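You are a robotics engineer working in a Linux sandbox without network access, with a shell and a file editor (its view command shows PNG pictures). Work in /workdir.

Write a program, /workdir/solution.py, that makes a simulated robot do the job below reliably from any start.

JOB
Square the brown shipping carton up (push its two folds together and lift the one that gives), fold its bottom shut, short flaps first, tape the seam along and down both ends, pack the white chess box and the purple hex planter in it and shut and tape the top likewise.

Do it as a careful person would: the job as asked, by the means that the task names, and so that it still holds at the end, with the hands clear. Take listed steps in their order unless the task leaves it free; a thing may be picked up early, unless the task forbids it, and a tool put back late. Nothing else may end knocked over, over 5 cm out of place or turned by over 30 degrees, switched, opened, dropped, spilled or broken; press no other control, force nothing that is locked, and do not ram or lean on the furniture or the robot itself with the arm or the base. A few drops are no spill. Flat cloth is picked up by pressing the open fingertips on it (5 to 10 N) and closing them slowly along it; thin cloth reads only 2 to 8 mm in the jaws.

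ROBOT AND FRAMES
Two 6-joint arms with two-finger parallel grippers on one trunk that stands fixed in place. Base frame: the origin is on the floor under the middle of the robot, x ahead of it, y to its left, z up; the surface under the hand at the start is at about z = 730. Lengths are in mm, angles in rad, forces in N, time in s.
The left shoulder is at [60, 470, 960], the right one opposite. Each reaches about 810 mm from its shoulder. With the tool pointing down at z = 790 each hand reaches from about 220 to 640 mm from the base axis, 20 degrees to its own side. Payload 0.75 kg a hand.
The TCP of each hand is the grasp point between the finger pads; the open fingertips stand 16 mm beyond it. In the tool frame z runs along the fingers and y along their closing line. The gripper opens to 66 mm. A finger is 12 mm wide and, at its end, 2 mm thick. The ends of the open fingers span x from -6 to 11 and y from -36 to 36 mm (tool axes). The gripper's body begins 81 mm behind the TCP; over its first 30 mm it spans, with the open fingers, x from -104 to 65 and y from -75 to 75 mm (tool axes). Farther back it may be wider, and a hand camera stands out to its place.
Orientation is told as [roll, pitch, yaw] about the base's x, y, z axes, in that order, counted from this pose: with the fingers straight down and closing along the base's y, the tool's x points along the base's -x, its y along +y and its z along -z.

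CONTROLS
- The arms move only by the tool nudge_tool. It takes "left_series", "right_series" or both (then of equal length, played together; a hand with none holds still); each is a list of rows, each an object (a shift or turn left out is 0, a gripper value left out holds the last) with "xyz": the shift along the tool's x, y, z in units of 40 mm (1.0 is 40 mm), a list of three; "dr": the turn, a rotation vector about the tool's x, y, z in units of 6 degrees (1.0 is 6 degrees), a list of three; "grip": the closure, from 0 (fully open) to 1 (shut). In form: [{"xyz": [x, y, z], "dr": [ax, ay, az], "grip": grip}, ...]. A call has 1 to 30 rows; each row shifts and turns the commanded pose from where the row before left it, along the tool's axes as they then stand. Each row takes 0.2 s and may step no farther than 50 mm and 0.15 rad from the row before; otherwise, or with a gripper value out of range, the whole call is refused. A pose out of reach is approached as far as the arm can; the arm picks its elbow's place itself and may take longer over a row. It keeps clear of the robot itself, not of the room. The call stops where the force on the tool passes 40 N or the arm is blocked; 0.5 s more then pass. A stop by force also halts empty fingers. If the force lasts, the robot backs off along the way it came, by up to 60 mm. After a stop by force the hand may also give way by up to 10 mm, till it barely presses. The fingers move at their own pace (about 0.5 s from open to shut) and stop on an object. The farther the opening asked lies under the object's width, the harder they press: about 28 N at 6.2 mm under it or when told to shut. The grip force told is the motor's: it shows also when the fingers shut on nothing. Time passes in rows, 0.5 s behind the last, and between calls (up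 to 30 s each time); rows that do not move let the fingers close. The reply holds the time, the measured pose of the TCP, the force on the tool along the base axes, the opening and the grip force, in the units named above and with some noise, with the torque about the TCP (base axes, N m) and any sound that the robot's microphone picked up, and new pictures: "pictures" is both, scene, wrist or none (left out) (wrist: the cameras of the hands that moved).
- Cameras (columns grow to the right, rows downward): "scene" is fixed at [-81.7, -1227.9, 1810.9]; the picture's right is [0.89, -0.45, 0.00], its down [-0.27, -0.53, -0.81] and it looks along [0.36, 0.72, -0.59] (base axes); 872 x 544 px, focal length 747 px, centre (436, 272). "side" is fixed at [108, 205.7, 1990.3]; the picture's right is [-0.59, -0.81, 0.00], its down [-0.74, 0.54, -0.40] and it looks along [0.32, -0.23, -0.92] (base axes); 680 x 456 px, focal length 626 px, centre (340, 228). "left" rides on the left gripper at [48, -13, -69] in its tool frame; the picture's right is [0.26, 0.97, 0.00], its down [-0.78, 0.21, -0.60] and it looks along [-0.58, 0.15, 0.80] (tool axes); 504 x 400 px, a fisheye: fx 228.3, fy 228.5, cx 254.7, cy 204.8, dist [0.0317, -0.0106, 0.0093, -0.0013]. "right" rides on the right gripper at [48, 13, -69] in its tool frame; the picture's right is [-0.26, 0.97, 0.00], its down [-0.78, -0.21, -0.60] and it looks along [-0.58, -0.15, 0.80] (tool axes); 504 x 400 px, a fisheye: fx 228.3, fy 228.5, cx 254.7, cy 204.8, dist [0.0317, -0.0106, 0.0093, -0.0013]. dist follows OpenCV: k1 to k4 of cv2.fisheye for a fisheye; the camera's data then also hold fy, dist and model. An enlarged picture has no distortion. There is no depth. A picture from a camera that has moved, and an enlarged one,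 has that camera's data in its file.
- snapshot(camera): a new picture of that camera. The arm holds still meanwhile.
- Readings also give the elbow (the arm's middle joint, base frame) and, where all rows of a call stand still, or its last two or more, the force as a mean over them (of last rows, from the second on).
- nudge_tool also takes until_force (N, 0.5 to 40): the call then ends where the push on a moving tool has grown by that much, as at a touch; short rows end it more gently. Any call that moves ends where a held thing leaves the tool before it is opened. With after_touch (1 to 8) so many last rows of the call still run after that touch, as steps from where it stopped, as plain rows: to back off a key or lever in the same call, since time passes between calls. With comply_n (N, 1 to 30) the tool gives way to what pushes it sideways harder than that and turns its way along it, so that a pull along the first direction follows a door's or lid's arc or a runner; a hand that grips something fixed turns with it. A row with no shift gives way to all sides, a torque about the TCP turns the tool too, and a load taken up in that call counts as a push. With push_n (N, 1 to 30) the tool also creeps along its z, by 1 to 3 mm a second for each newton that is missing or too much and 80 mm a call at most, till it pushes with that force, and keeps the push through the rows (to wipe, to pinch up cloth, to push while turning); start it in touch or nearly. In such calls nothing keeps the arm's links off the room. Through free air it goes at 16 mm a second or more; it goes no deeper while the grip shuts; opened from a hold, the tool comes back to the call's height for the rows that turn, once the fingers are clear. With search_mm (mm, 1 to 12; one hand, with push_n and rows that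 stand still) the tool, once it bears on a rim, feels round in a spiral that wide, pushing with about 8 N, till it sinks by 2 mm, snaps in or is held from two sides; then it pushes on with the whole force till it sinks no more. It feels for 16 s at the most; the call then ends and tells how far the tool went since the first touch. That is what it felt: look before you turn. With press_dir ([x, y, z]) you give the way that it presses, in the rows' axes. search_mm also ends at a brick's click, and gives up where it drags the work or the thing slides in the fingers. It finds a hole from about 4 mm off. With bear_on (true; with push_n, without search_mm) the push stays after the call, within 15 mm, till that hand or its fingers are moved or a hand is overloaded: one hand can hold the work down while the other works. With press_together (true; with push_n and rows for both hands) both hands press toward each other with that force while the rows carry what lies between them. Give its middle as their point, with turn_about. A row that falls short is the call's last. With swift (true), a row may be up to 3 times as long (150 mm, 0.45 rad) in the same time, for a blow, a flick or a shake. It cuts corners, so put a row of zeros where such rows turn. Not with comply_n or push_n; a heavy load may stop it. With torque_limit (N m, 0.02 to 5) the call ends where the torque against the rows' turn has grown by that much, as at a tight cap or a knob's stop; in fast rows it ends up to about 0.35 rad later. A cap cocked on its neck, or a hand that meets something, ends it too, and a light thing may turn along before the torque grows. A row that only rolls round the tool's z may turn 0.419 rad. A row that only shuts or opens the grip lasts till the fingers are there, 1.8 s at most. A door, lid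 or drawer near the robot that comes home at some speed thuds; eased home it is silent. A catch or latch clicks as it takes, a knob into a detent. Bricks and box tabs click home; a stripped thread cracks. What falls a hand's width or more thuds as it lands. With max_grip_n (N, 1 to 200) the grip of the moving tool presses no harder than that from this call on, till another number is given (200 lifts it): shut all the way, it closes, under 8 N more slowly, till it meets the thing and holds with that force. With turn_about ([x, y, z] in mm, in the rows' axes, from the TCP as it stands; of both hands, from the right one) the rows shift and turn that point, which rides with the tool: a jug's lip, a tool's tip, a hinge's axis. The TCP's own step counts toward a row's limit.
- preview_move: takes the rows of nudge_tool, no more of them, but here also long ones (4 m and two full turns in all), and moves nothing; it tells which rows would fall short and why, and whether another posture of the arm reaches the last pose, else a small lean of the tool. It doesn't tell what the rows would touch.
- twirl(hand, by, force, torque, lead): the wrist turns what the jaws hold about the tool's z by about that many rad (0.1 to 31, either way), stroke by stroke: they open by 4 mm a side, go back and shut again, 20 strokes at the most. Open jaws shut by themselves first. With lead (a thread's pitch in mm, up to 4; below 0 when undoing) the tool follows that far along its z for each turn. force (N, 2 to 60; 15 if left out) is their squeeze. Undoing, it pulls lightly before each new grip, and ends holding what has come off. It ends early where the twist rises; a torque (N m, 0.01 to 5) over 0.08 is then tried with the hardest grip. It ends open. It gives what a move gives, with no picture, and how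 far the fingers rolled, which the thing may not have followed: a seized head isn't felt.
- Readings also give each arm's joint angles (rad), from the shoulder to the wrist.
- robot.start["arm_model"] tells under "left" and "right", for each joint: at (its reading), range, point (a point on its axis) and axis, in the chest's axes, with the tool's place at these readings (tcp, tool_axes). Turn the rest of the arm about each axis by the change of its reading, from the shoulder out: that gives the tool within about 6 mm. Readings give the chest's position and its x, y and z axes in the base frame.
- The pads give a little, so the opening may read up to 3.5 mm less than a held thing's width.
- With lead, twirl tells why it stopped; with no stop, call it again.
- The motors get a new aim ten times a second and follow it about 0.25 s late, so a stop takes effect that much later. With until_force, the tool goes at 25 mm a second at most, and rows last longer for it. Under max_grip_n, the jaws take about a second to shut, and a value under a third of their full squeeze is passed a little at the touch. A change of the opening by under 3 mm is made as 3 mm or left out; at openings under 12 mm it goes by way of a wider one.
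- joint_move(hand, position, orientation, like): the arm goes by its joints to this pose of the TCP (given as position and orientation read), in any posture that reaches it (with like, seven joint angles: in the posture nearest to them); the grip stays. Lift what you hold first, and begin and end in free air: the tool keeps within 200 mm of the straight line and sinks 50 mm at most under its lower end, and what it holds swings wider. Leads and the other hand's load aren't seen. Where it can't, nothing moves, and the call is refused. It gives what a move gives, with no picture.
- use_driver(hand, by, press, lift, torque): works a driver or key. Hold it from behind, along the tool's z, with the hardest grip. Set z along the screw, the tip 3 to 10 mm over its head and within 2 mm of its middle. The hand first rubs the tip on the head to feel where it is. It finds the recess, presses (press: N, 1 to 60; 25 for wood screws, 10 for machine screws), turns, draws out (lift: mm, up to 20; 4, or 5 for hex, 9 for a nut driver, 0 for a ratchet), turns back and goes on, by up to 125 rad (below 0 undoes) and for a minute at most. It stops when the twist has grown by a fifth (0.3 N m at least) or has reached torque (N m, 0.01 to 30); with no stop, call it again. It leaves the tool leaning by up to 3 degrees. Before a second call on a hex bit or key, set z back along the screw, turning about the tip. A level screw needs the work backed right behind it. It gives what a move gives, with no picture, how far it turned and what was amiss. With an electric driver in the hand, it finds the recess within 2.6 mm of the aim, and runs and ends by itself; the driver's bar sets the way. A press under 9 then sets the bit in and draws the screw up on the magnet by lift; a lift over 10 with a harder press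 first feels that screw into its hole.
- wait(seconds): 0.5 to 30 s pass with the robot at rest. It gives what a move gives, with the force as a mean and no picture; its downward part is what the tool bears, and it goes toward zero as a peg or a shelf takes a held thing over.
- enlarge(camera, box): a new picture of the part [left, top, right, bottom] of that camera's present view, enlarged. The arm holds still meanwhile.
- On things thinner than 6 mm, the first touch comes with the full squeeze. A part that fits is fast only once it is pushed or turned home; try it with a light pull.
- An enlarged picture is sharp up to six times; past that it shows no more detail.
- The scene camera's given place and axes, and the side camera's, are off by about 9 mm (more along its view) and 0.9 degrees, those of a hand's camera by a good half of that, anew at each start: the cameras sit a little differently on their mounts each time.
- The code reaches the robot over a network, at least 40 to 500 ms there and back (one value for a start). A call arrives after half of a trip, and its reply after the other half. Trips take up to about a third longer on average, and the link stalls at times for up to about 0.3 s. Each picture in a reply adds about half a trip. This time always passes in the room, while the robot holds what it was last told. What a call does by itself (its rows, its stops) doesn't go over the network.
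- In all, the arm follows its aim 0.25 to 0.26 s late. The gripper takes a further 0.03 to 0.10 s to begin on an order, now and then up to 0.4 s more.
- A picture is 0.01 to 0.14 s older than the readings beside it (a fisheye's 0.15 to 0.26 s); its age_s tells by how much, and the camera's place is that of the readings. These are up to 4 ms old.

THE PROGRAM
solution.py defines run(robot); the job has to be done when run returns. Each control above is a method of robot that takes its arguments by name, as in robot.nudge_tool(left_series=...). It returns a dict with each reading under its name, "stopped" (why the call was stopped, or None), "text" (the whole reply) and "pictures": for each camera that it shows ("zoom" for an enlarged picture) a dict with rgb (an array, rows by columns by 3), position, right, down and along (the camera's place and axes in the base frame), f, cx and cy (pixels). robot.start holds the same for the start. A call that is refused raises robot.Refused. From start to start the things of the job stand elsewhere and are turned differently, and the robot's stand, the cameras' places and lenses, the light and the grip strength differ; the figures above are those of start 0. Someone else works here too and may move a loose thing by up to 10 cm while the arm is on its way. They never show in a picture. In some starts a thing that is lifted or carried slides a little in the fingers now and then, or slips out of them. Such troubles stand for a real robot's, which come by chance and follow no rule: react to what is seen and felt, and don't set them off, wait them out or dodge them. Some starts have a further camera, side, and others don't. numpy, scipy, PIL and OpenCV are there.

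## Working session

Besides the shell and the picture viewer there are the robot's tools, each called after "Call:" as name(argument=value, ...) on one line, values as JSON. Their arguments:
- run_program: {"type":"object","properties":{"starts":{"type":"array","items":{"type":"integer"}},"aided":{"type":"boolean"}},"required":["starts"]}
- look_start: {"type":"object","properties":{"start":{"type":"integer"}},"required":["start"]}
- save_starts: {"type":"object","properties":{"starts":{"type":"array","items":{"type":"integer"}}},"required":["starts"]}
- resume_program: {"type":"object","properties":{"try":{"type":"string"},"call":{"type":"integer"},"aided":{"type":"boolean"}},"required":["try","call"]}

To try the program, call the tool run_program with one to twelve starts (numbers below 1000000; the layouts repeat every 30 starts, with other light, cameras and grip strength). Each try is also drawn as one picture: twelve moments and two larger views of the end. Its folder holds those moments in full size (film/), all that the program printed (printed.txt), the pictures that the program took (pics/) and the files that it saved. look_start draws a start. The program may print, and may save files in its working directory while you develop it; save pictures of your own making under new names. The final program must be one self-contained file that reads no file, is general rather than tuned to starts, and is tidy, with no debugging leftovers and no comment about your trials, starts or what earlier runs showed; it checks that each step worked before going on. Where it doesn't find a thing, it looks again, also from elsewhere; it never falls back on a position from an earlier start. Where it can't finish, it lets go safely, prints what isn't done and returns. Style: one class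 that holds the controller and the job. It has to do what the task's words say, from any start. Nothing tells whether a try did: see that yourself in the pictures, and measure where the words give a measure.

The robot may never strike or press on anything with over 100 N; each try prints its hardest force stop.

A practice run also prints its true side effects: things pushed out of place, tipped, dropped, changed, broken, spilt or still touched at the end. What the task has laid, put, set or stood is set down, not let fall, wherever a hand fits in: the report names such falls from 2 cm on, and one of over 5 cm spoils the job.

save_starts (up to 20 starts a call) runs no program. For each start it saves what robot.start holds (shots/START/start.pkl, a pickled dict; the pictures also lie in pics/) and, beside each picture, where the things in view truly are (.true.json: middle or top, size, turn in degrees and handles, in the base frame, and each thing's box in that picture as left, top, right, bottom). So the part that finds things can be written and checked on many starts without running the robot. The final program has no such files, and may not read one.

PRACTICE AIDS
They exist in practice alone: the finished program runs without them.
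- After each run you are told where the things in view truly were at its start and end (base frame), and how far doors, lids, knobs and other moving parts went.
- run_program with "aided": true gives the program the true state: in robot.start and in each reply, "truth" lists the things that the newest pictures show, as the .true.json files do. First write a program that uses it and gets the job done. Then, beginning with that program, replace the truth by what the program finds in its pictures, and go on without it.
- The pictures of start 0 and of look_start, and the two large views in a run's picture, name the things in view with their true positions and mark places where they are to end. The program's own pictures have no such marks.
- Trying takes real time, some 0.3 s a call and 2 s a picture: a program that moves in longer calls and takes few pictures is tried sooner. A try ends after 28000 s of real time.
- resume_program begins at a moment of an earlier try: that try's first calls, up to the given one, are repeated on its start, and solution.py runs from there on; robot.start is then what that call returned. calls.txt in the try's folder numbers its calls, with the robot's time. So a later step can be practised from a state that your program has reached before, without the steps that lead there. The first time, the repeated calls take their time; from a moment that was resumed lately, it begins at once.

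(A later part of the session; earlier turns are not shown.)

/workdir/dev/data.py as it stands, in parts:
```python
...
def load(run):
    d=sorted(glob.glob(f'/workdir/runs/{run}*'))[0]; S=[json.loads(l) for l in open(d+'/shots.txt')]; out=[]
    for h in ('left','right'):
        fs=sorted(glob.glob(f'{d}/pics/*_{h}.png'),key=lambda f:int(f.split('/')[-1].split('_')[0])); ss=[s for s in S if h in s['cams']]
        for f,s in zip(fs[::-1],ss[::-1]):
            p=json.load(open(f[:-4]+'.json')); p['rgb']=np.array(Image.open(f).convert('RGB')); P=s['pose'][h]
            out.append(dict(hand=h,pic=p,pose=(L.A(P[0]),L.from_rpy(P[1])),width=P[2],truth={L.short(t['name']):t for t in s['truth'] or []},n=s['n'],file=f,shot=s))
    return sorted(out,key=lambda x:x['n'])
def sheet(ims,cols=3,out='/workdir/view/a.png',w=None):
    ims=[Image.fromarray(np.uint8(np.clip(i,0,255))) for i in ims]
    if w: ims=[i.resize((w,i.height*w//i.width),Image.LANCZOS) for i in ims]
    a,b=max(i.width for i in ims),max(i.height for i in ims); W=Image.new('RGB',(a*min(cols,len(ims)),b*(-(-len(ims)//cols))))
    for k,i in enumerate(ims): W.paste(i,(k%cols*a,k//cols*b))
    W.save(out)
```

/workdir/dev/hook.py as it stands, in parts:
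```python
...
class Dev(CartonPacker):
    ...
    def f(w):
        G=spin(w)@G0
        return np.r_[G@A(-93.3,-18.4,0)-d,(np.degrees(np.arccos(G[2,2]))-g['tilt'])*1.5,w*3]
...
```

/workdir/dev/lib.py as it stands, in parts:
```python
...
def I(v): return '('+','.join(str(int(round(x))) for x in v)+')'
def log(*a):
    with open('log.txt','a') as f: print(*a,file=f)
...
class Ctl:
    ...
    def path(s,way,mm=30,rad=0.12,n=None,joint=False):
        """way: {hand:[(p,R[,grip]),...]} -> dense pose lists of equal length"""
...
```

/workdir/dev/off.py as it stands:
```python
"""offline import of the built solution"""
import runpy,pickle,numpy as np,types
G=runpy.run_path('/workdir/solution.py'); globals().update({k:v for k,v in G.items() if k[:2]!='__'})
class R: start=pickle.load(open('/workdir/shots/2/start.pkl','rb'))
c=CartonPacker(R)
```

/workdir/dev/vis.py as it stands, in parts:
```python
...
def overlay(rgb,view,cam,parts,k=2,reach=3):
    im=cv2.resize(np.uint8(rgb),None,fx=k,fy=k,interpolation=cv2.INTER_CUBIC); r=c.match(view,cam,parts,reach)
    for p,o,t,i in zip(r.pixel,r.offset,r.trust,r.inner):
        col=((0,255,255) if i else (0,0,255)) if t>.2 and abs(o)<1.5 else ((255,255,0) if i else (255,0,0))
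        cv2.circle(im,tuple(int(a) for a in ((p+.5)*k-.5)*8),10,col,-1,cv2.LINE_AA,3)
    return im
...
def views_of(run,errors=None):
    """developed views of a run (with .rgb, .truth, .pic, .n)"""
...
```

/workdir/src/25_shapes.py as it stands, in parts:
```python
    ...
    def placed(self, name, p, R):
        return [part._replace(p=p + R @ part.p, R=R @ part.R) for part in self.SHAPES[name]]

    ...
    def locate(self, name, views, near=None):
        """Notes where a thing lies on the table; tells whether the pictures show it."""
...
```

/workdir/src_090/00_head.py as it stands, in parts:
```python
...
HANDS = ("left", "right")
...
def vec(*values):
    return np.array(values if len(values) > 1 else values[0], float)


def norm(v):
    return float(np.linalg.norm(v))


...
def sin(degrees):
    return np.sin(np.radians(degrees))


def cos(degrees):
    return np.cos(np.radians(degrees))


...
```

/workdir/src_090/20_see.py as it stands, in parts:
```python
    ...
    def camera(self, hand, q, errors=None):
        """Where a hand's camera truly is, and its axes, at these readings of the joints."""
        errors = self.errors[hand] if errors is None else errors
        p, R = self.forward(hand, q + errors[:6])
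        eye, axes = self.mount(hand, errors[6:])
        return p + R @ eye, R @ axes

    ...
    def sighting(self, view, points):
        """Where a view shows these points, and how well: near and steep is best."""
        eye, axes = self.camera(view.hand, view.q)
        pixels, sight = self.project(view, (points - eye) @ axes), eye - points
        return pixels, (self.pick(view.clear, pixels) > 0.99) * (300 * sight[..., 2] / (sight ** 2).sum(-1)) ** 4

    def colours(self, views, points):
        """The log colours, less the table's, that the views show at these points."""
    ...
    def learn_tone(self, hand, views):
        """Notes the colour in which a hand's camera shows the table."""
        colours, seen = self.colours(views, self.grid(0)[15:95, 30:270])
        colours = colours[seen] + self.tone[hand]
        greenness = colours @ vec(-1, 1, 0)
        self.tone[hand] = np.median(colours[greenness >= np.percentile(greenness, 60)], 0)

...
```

```bash
cd /workdir; tools/sum 091; for s in 15 7 13 21; do echo "--- $s"; sed -n '/==== folded/,$p' runs/091_start$s/log.txt | grep -v "^  carton\|^   carton\|==== drop" | cut -c1-150; done
```

```text
7: L12.9 f0 f1 f2 f3 fo@210 thud t=496.6 raise Unfinished(f"the {hand} hand can't reach {way.p.round()}") RuntimeError: the right hand can't reach [ 544. -435. 1047.] end496
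     
13: L13.4 f0 f1 f2 f3 fo@221 thud t=472.4 SLIP tape gun [ 531.12 -439.88 1048.97] 475.2 dr@244 no-tape STOP518(the force on the tool ) SLIP tape gun [ 498.53 -477.08 1041.82] 633.0 dr@323 no-tape !!RuntimeError: the right hand has no posture for the next move end678
     
15: L-0.9 L24.8 L12.6 f0 f1 f2 f3 fo@232 thud t=466.2 SLIP tape gun [ 531.21 -458.78 1049.21] 468.9 dr@252 !!RuntimeError: the right hand has no posture for the next move end472
     
21: L13.2 f0 f1 f2 f3 fo@194 thud t=370.0 SLIP tape gun [ 543.73 -434.16 1050.78] 372.2 dr@215 no-tape no-tape no-tape no-tape no-tape no-tape no-tape no-tape no-tape no-tape no-tape no-tape no-tape no-tape no-tape no-tape no-tape no-tape no-tape no-tape no-tape no-tape no-tape no-tape no-tape no-tape no-tape no-tape no-tape no-tape no-tape no-tape no-tape no-tape no-tape no-tape no-tape no-tape no-tape no-tape no-tape STOP996(the force on the tool ) thud t=1094.8 SLIP tape gun [ 516.03 -471.87 1046.77] 1097.0 dr@603 !!RuntimeError: the right hand has no posture for the next move end1106
     
--- 15
[232 t=429.5] ==== folded (real 351)
[233 t=433] ## first gun(658,-473,759) yaw-7 tilt0
  locate tape  True at(689,-467) err(1,1) 1
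  locate tape  True at(688,-465) err(0,3) 1
  gun 0.81/91 p(-82,-27,24) tilt52 err(1,3,1) rot(-1,0,-1) lag(6,3,15)
    heard: thud t=466.2
SLIP tape gun [ 531.21 -458.78 1049.21] 468.9
[252 t=469] ## dropped w0 gun(647,-561,757) yaw-161 tilt176
  locate tape  True at(606,-563) err(-3,17) -0
ight", grips, hoisting)
  File "solution.py", line 959, in take
    above, way, *later = self.choose(hand, plans, (name, "table", "back of the table"))
  File "solution.py", line 210, in choose
    raise Unfinished(f"the {hand} hand has no posture for the next move")
RuntimeError: the right hand has no posture for the next move
[255 t=472.7] end (real 385)
--- 7
[210 t=442.0] ==== folded (real 304)
[211 t=446] ## first gun(769,-518,759) yaw-4 tilt0
  locate tape  True at(808,-512) err(1,1) -0
  locate tape  True at(808,-512) err(0,1) -0
  gun 0.85/102 p(-79,-28,29) tilt51 err(1,2,2) rot(0,0,0) lag(5,1,20)
    heard: thud t=496.6
w.R[:,2]*50)); c.move(right=c.goal['right']._replace(grip=1))
  File "solution.py", line 308, in move
    planned = {h: self.aims(h, poses[h]) for h in routes}
  File "solution.py", line 293, in aims
    raise Unfinished(f"the {hand} hand can't reach {way.p.round()}")
RuntimeError: the right hand can't reach [ 544. -435. 1047.]
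[231 t=496.6] end (real 340)
--- 13
[221 t=425.6] ==== folded (real 318)
[222 t=429] ## first gun(573,-593,759) yaw-3 tilt0
  locate tape  True at(606,-591) err(-2,0) -0
  locate tape  True at(606,-592) err(-2,0) -0
  gun 0.75/74 p(-76,-27,25) tilt54 err(-2,-1,-3) rot(1,-1,0) lag(3,-1,12)
    heard: thud t=472.4
SLIP tape gun [ 531.12 -439.88 1048.97] 475.2
[244 t=475] ## dropped w0 gun(576,-565,758) yaw168 tilt174
  locate tape  False
  locate tape  True at(541,-556) err(2,16) -2
  locate tape  True at(546,-562) err(7,16) -1
[259 t=506] ## hanging w22 gun(615,-547,910) yaw150 tilt95
[261 t=508] ## over w22 gun(579,-610,917) yaw-169 tilt99
    STOP t=518.9 stopped in row 12 (right hand): the force on the tool passed its limit at 55 N (the readings are from after th
[267 t=523] ## laid w22 gun(637,-608,762) yaw10 tilt5
  locate tape  True at(665,-600) err(-3,-1) -0
  locate tape  True at(665,-599) err(-2,0) 0
  locate tape  True at(666,-599) err(-1,0) -1
  gun 0.68/64 p(-80,-27,22) tilt52 err(-1,-1,-2) rot(1,0,0) lag(5,2,13)
  locate tape  True at(606,-590) err(-3,0) -0
[296 t=571] ## restored w66 gun(574,-592,759) yaw-3 tilt0
  locate tape  True at(607,-590) err(-2,1) -0
  locate tape  True at(607,-591) err(-2,-1) -1
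  gun 0.74/77 p(-76,-27,27) tilt55 err(-1,1,-7) rot(-3,-1,0) lag(3,-2,11)
SLIP tape gun [ 498.53 -477.08 1041.82] 633.0
[323 t=633] ## dropped w0 gun(456,-453,779) yaw131 tilt90
  locate tape  False
  locate tape  True at(452,-411) err(27,26) -1
  locate tape  True at(454,-408) err(29,29) -1
[338 t=659] ## hanging w54 gun(455,-455,926) yaw130 tilt86
[341 t=665] ## laid w54 gun(484,-577,784) yaw145 tilt132
  locate tape  True at(422,-594) err(7,15) 0
  locate tape  True at(388,-638) err(-27,-28) -0
ight", grips, hoisting)
  File "solution.py", line 959, in take
    above, way, *later = self.choose(hand, plans, (name, "table", "back of the table"))
  File "solution.py", line 210, in choose
    raise Unfinished(f"the {hand} hand has no posture for the next move")
RuntimeError: the right hand has no posture for the next move
[349 t=678.8] end (real 511)
--- 21
[194 t=337.4] ==== folded (real 250)
[195 t=340] ## first gun(597,-594,759) yaw-23 tilt0
  locate tape  True at(629,-602) err(-2,1) -1
  locate tape  True at(629,-603) err(-2,-1) -0
  gun 0.83/69 p(-79,-27,20) tilt49 err(-3,1,1) rot(-2,0,0) lag(4,1,14)
    heard: thud t=370.0
SLIP tape gun [ 543.73 -434.16 1050.78] 372.2
[215 t=372] ## dropped w0 gun(605,-389,790) yaw-168 tilt90
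  locate tape  False
  locate tape  False
  locate tape  False
  locate tape  False
  locate tape  False
  locate tape  False
  locate tape  False
  locate tape  False
  locate tape  False
  locate tape  False
  locate tape  False
  locate tape  False
  locate tape  False
  locate tape  False
  locate tape  False
  locate tape  False
  locate tape  False
  locate tape  False
  locate tape  False
  locate tape  False
  locate tape  False
  locate tape  False
  locate tape  False
  locate tape  False
  locate tape  False
  locate tape  False
  locate tape  False
  locate tape  False
  locate tape  False
  locate tape  False
  locate tape  False
  locate tape  False
  locate tape  False
  locate tape  False
  locate tape  False
  locate tape  False
  locate tape  False
  locate tape  False
  locate tape  False
  locate tape  False
  locate tape  False
  locate tape  True at(560,-372) err(-10,35) -0
  locate tape  True at(560,-372) err(-10,36) -0
[520 t=953] ## hanging w54 gun(599,-389,924) yaw-167 tilt91
[523 t=960] ## laid w54 gun(494,-588,789) yaw-162 tilt136
  locate tape  True at(457,-621) err(-8,19) -2
  locate tape  True at(458,-621) err(-7,18) -1
[539 t=985] ## hanging w22 gun(553,-551,919) yaw133 tilt91
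[541 t=987] ## over w22 gun(629,-623,918) yaw14 tilt77
    STOP t=996.6 stopped in row 12 (right hand): the force on the tool passed its limit at 56 N (the readings are from after th
[547 t=1000] ## laid w22 gun(633,-624,763) yaw11 tilt6
  locate tape  True at(662,-615) err(0,-2) -0
  locate tape  True at(660,-613) err(-1,0) -0
  locate tape  True at(659,-613) err(-2,-1) -1
  gun 0.82/75 p(-81,-27,25) tilt52 err(-3,2,5) rot(0,1,0) lag(5,4,12)
  locate tape  True at(632,-604) err(-2,-1) -0
[577 t=1052] ## restored w66 gun(600,-594,759) yaw-23 tilt0
  locate tape  True at(632,-602) err(-2,1) -0
  locate tape  True at(631,-603) err(-3,0) 0
  gun 0.84/67 p(-81,-27,19) tilt49 err(-3,1,-3) rot(-4,0,0) lag(4,1,17)
    heard: thud t=1094.8
SLIP tape gun [ 516.03 -471.87 1046.77] 1097.0
[603 t=1097] ## dropped w0 gun(489,-431,779) yaw158 tilt90
  locate tape  True at(440,-445) err(-11,-17) -1
  locate tape  True at(463,-393) err(12,35) -1
grips, carrying, width)
  File "solution.py", line 959, in take
    above, way, *later = self.choose(hand, plans, (name, "table", "back of the table"))
  File "solution.py", line 210, in choose
    raise Unfinished(f"the {hand} hand has no posture for the next move")
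RuntimeError: the right hand has no posture for the next move
[609 t=1106.6] end (real 816)
```

```bash
cd /workdir; tools/offline; cat dev/data.py; cat > /tmp/ds.py <<'E'
exec(open('/workdir/dev/vis.py').read())
import glob,os,json
D=[]
for d in sorted(glob.glob('/workdir/runs/08[789]_*')+glob.glob('/workdir/runs/09[01]_*')):
    run=os.path.basename(d)
    S=[json.loads(l) for l in open(d+'/shots.txt')]
    def gun(s): return next((t for t in s['truth'] or [] if 'gun' in t['name']),None)
    ns={s['n'] for s in S if gun(s) and gun(s).get('tilt',0)>60 and gun(s)['centre'][2]<822 and s['cams']==['right'] and (s['pose']['right'][2]>60)}
    if not ns: continue
    V=views_of(run)
    for h in HANDS: c.tone[h]=np.zeros(3); c.learn_tone(h,[v for v in V if v.hand==h][:7])
    off=[l for l in open(d+'/log.txt') if l.startswith('offset')][0]; off=vec([float(a) for a in off.split('[')[1].split(']')[0].split()])
    keep=[v for v in V if v.n in ns]
    print(run,len(keep))
    for v in keep:
        D.append(dict(run=run,n=v.n,view={k:x for k,x in vars(v).items() if k not in('pic','shot','truth')},errors={k:vec(x) for k,x in v.shot['errors'].items()},tone=dict(c.tone),gun=gun(v.shot),off=off))
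pickle.dump(D,open('/workdir/dev/fallen.pkl','wb')); print(len(D))
E
python3 /tmp/ds.py; nproc
```

```text
import json,glob,pickle,numpy as np
from PIL import Image
import lib as L
def load(run):
    d=sorted(glob.glob(f'/workdir/runs/{run}*'))[0]; S=[json.loads(l) for l in open(d+'/shots.txt')]; out=[]
    for h in ('left','right'):
        fs=sorted(glob.glob(f'{d}/pics/*_{h}.png'),key=lambda f:int(f.split('/')[-1].split('_')[0])); ss=[s for s in S if h in s['cams']]
        for f,s in zip(fs[::-1],ss[::-1]):
            p=json.load(open(f[:-4]+'.json')); p['rgb']=np.array(Image.open(f).convert('RGB')); P=s['pose'][h]
            out.append(dict(hand=h,pic=p,pose=(L.A(P[0]),L.from_rpy(P[1])),width=P[2],truth={L.short(t['name']):t for t in s['truth'] or []},n=s['n'],file=f,shot=s))
    return sorted(out,key=lambda x:x['n'])
def sheet(ims,cols=3,out='/workdir/view/a.png',w=None):
    ims=[Image.fromarray(np.uint8(np.clip(i,0,255))) for i in ims]
    if w: ims=[i.resize((w,i.height*w//i.width),Image.LANCZOS) for i in ims]
    a,b=max(i.width for i in ims),max(i.height for i in ims); W=Image.new('RGB',(a*min(cols,len(ims)),b*(-(-len(ims)//cols))))
    for k,i in enumerate(ims): W.paste(i,(k%cols*a,k//cols*b))
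    W.save(out)
088_start10 19
090_start13 10
090_start21 9
090_start4 3
091_start13 8
091_start15 1
091_start21 65
115
2
```

```bash
cd /workdir; cat > /tmp/ev.py <<'E'
exec(open('/workdir/dev/vis.py').read())
import time
D=pickle.load(open('/workdir/dev/fallen.pkl','rb'))
def setup(d):
    c.errors=d['errors']; c.tone=d['tone']; c.fallen={'tape gun'}; c.things={}; c.places={}
    return SimpleNamespace(**d['view'])
def miss(d,p,R):
    g=d['gun']; ce=p+R@vec(-35.5,-8.5,29)
    return norm(ce-d['off']-g['centre']),norm(ce+R@vec(-93.3,-18.4,0)-d['off']-g['handles'][0]),abs(np.degrees(np.arccos(R[2,2]))-g['tilt'])
if __name__=='__main__':
  ims=[]
  for i,d in enumerate(D):
    if d['run']=='091_start21' and 240<d['n']<490: continue
    v=setup(d); t=time.time(); ok=c.locate('tape gun',[v]); f=c.last; g=d['gun']
    vis=c.sighting(v,vec([g['centre'],g['handles'][0]]))[1]>0
    print(i,d['run'][:3],d['run'][9:],d['n'],L.I(vec(g['centre'])),int(g['yaw']),int(g['tilt']),'hz',int(g['handles'][0][2]),vis*1,'OK' if ok else '--',f and (round(f.share,2),int(f.count),L.I(vec(miss(d,f.p,f.R)))),f'{time.time()-t:.1f}')
E
python3 /tmp/ev.py | sed 's/np.float64//g'
```

```text
0 088 10 403 (528,-289,757) 83 176 hz 751 [1 0] -- None 0.7
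1 088 10 406 (525,-289,757) 83 174 hz 751 [1 1] OK ((0.8), 76, '(3,3,1)') 0.8
2 088 10 409 (526,-290,757) 82 176 hz 751 [1 0] -- ((0.68), 13, '(91,109,3)') 0.8
3 088 10 432 (508,-292,757) 77 176 hz 751 [0 0] -- None 0.7
4 088 10 435 (506,-292,757) 77 176 hz 751 [1 1] OK ((0.68), 69, '(7,7,1)') 0.8
5 088 10 438 (503,-292,757) 76 175 hz 751 [0 1] OK ((1.0), 24, '(35,11,173)') 0.8
6 088 10 441 (502,-293,757) 75 176 hz 751 [1 0] -- None 0.7
7 088 10 445 (500,-293,757) 75 176 hz 751 [1 1] OK ((0.91), 67, '(1,2,0)') 0.8
8 088 10 448 (495,-292,758) 74 174 hz 751 [0 1] -- None 0.7
9 088 10 451 (496,-293,757) 74 176 hz 751 [1 1] OK ((0.85), 85, '(2,5,2)') 0.8
10 088 10 454 (493,-293,757) 73 176 hz 751 [1 1] OK ((0.84), 68, '(4,3,2)') 0.8
11 088 10 457 (490,-293,757) 73 175 hz 751 [1 1] OK ((0.74), 83, '(8,7,1)') 0.9
12 088 10 480 (474,-292,757) 68 175 hz 751 [0 0] -- ((0.45), 32, '(8,9,3)') 0.8
13 088 10 483 (472,-292,758) 67 174 hz 751 [1 1] OK ((0.82), 81, '(4,5,3)') 0.8
14 088 10 486 (473,-293,757) 67 176 hz 751 [0 1] OK ((1.0), 31, '(5,7,4)') 0.7
15 088 10 489 (470,-293,757) 66 176 hz 751 [1 0] -- None 0.7
16 088 10 493 (466,-291,758) 65 174 hz 751 [1 1] OK ((0.87), 66, '(3,2,2)') 0.8
17 088 10 496 (464,-291,758) 65 174 hz 751 [1 1] OK ((0.66), 56, '(5,3,2)') 0.8
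18 088 10 499 (462,-291,757) 64 175 hz 751 [1 1] OK ((0.86), 74, '(5,5,2)') 0.8
19 090 13 260 (580,-437,783) 167 90 hz 773 [1 1] -- ((0.54), 71, '(3,6,3)') 0.8
20 090 13 263 (580,-437,783) 167 90 hz 773 [1 0] -- None 0.7
21 090 13 267 (580,-437,783) 167 90 hz 773 [1 0] -- None 0.7
22 090 13 336 (590,-400,817) -2 90 hz 896 [1 1] -- ((0.29), 26, '(93,256,90)') 1.1
23 090 13 339 (590,-400,817) -2 90 hz 896 [1 1] -- ((0.37), 33, '(92,37,0)') 1.1
24 090 13 342 (600,-421,817) 17 90 hz 898 [1 0] OK ((0.86), 85, '(4,2,1)') 1.1
25 090 13 365 (600,-421,817) 17 90 hz 898 [1 1] -- None 0.7
26 090 13 371 (600,-421,817) 17 90 hz 898 [1 1] -- None 0.7
27 090 13 374 (600,-421,817) 17 90 hz 898 [0 0] -- None 0.7
28 090 13 377 (495,-479,779) 27 90 hz 762 [0 0] -- None 0.7
29 090 21 268 (557,-347,779) -153 90 hz 762 [0 0] -- ((0.4), 21, '(16,15,1)') 0.8
30 090 21 271 (557,-347,779) -153 90 hz 762 [1 1] OK ((0.79), 83, '(2,4,1)') 0.8
31 090 21 274 (557,-347,779) -153 90 hz 762 [1 1] OK ((0.7), 70, '(2,4,1)') 0.8
32 090 21 348 (611,-449,818) -6 90 hz 900 [1 1] -- None 0.7
33 090 21 351 (614,-444,817) -13 90 hz 898 [1 1] -- ((0.43), 67, '(6,9,4)') 1.1
34 090 21 354 (614,-444,817) -13 90 hz 898 [1 0] -- ((0.55), 12, '(196,187,0)') 0.8
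35 090 21 383 (614,-444,817) -13 90 hz 898 [1 1] -- None 0.7
36 090 21 386 (614,-444,817) -13 90 hz 898 [0 0] -- None 0.7
37 090 21 389 (497,-416,779) -14 90 hz 762 [1 0] -- None 0.7
38 090 4 330 (579,-418,779) -179 90 hz 762 [1 1] -- ((0.46), 53, '(9,19,4)') 0.8
39 090 4 333 (579,-418,779) -179 90 hz 762 [1 1] -- ((0.38), 24, '(76,156,0)') 1.1
40 090 4 336 (579,-418,779) -179 90 hz 762 [1 1] OK ((0.73), 71, '(1,1,1)') 0.8
41 091 13 247 (576,-565,757) 168 176 hz 751 [0 0] -- ((0.2), 10, '(95,103,3)') 0.8
42 091 13 250 (577,-566,757) 168 176 hz 751 [1 1] OK ((0.88), 81, '(6,9,0)') 0.8
43 091 13 253 (577,-571,757) 168 174 hz 751 [0 1] OK ((0.92), 23, '(42,21,170)') 0.8
44 091 13 326 (456,-453,779) 131 90 hz 762 [1 1] -- ((0.45), 50, '(8,9,2)') 1.1
45 091 13 329 (456,-453,779) 131 90 hz 762 [1 1] OK ((0.68), 80, '(4,7,2)') 0.8
46 091 13 332 (456,-453,779) 131 90 hz 762 [1 1] OK ((0.67), 65, '(4,7,0)') 0.8
47 091 13 346 (451,-616,757) 147 175 hz 751 [1 1] OK ((0.82), 59, '(3,8,5)') 0.8
48 091 13 349 (450,-618,758) 146 174 hz 751 [0 1] OK ((0.96), 26, '(37,6,170)') 0.8
49 091 15 255 (647,-561,757) -161 176 hz 751 [1 1] OK ((0.78), 74, '(3,2,1)') 1.0
50 091 21 218 (605,-389,790) -168 90 hz 801 [1 1] -- ((0.37), 36, '(67,72,1)') 0.8
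51 091 21 221 (605,-389,790) -168 90 hz 801 [1 1] -- ((0.37), 33, '(28,112,1)') 1.1
52 091 21 224 (605,-389,790) -168 90 hz 801 [1 1] -- ((0.53), 27, '(218,56,89)') 1.1
102 091 21 490 (605,-389,790) -168 90 hz 801 [0 1] -- ((0.52), 21, '(57,65,0)') 1.1
103 091 21 493 (605,-389,790) -168 90 hz 801 [0 0] -- None 0.7
104 091 21 496 (605,-389,790) -168 90 hz 801 [1 1] -- None 0.7
105 091 21 500 (605,-389,790) -168 90 hz 801 [1 1] -- ((0.29), 47, '(217,69,88)') 0.8
106 091 21 502 (605,-389,790) -168 90 hz 801 [1 1] -- ((0.28), 45, '(219,71,88)') 0.9
107 091 21 505 (605,-389,790) -168 90 hz 801 [0 1] -- ((0.25), 29, '(258,85,87)') 0.8
108 091 21 508 (605,-389,790) -168 90 hz 801 [1 1] -- ((0.49), 27, '(205,49,89)') 1.1
109 091 21 511 (605,-389,790) -168 90 hz 801 [1 1] -- ((0.29), 48, '(219,72,4)') 1.2
110 091 21 514 (605,-389,790) -168 90 hz 801 [1 1] -- ((0.23), 37, '(222,55,89)') 0.8
111 091 21 528 (498,-618,757) -162 176 hz 751 [1 1] OK ((0.8), 76, '(5,6,0)') 0.8
112 091 21 531 (498,-618,757) -162 176 hz 751 [0 1] OK ((1.0), 25, '(34,5,173)') 0.8
113 091 21 606 (489,-431,779) 158 90 hz 762 [1 1] OK ((0.7), 49, '(5,15,1)') 1.1
114 091 21 609 (489,-431,779) 158 90 hz 762 [1 1] OK ((0.74), 72, '(5,12,0)') 0.8
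```

```bash
cd /workdir; cat > /tmp/ev2.py <<'E'
__name__='x'
exec(open('/tmp/ev.py').read())
ims=[]
for i in (19,33,44,45,38,51):
    d=D[i]; v=setup(d); c.locate('tape gun',[v]); f=c.last; cam=c.camera(v.hand,v.q)
    im=overlay(v.rgb,v,cam,c.placed('tape gun',f.p,f.R),k=3)
    u=(c.sighting(v,vec([d['gun']['centre']]))[0][0]*3).astype(int); u=np.clip(u,(330,270),(1512-330,1200-270))
    ims.append(im[u[1]-270:u[1]+270,u[0]-330:u[0]+330])
sheet(ims,3,w=520)
E
python3 /tmp/ev2.py
```

```text
(no output)
```

View /workdir/view/a.png

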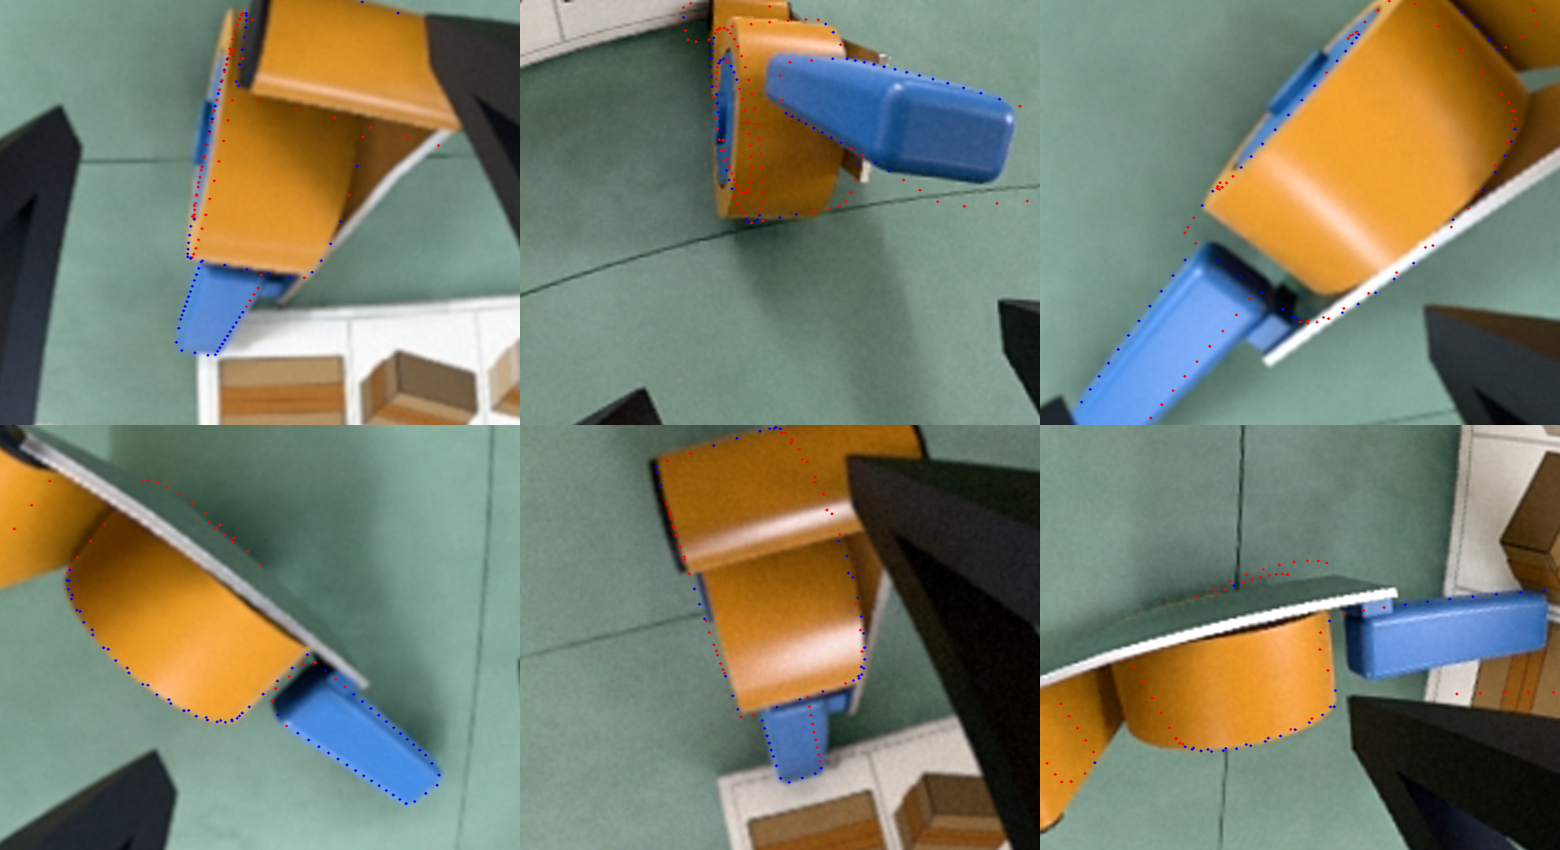

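```bash
cd /workdir; cat > /tmp/ev3.py <<'E'
__name__='x'
exec(open('/tmp/ev.py').read())
V=views_of('091_start15'); 
for h in HANDS: c.tone[h]=np.zeros(3); c.learn_tone(h,[v for v in V if v.hand==h][:7])
c.fallen=set(); c.things={}; c.places={}
ims=[]
for v in [v for v in V if v.hand=='right' and (v.n<70 or 233<v.n<240)]:
    c.places={}
    if not c.locate('tape gun',[v]): continue
    P=c.places['tape gun']
    x,y=np.meshgrid(np.arange(-80,140,.5),np.arange(70,-90,-.5))
    pts=P.p+np.stack([x,y,np.full_like(x,52)],-1)@P.R.T
    px,_=c.sighting(v,pts); im=cv2.remap(np.uint8(v.rgb),*np.float32(np.moveaxis(px,-1,0)),cv2.INTER_CUBIC)
    for gx in range(-80,140,20): im[:,(gx+80)*2]=im[:,(gx+80)*2]//2+(127 if gx else 0)
    for gy in range(-80,70,20): im[(70-gy)*2]=im[(70-gy)*2]//2+(127 if gy else 0)
    ims.append(im)
sheet(ims[:3],3)
for i in (9,30,31,40,45,24,114):
    d=D[i]; v=setup(d); c.locate('tape gun',[v]); f=c.last
    print(c.colours([v],f.p+vec([(45*cos(a),45*sin(a),28) for a in range(0,360,90)]+[(-100,-26,28),(-160,-26,28)])@f.R.T)[0].round(1).tolist())
E
python3 /tmp/ev3.py
```

```text
[[0.7, 0.5, 0.7], [0.7, 0.3, 0.2], [0.7, 0.5, 0.7], [-0.3, -0.8, -0.9], [-0.1, 0.0, 0.4], [-0.2, -0.0, 0.4]]
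[[-0.3, -1.0, -1.9], [0.2, -0.4, -1.6], [0.7, 0.4, 0.4], [0.7, 0.5, 0.6], [-0.1, 0.1, 0.5], [-0.3, -0.1, 0.4]]
[[0.0, -0.6, -1.9], [0.6, -0.0, -1.1], [0.6, 0.0, -0.6], [0.7, 0.3, 0.2], [-0.1, 0.1, 0.5], [-0.3, -0.1, 0.4]]
[[-0.1, -0.7, -1.9], [0.2, -0.4, -1.6], [0.5, 0.0, -0.3], [0.5, 0.0, -0.4], [-0.5, -0.2, 0.3], [-0.5, -0.3, 0.2]]
[[-0.3, -1.0, -2.1], [0.1, -0.4, -0.8], [0.6, 0.0, -0.9], [0.6, 0.0, -0.6], [-0.5, -0.1, 0.4], [-0.5, -0.1, 0.4]]
[[-0.5, -0.4, -0.5], [0.3, -0.3, -1.3], [0.0, -0.5, -1.3], [0.3, -0.2, -0.5], [0.0, 0.0, 0.0], [0.0, 0.0, 0.0]]
[[-0.3, -1.0, -1.9], [0.3, -0.3, -1.5], [0.6, 0.1, -0.2], [0.5, -0.0, -0.8], [-0.2, -0.0, 0.4], [-0.4, -0.1, 0.4]]
```

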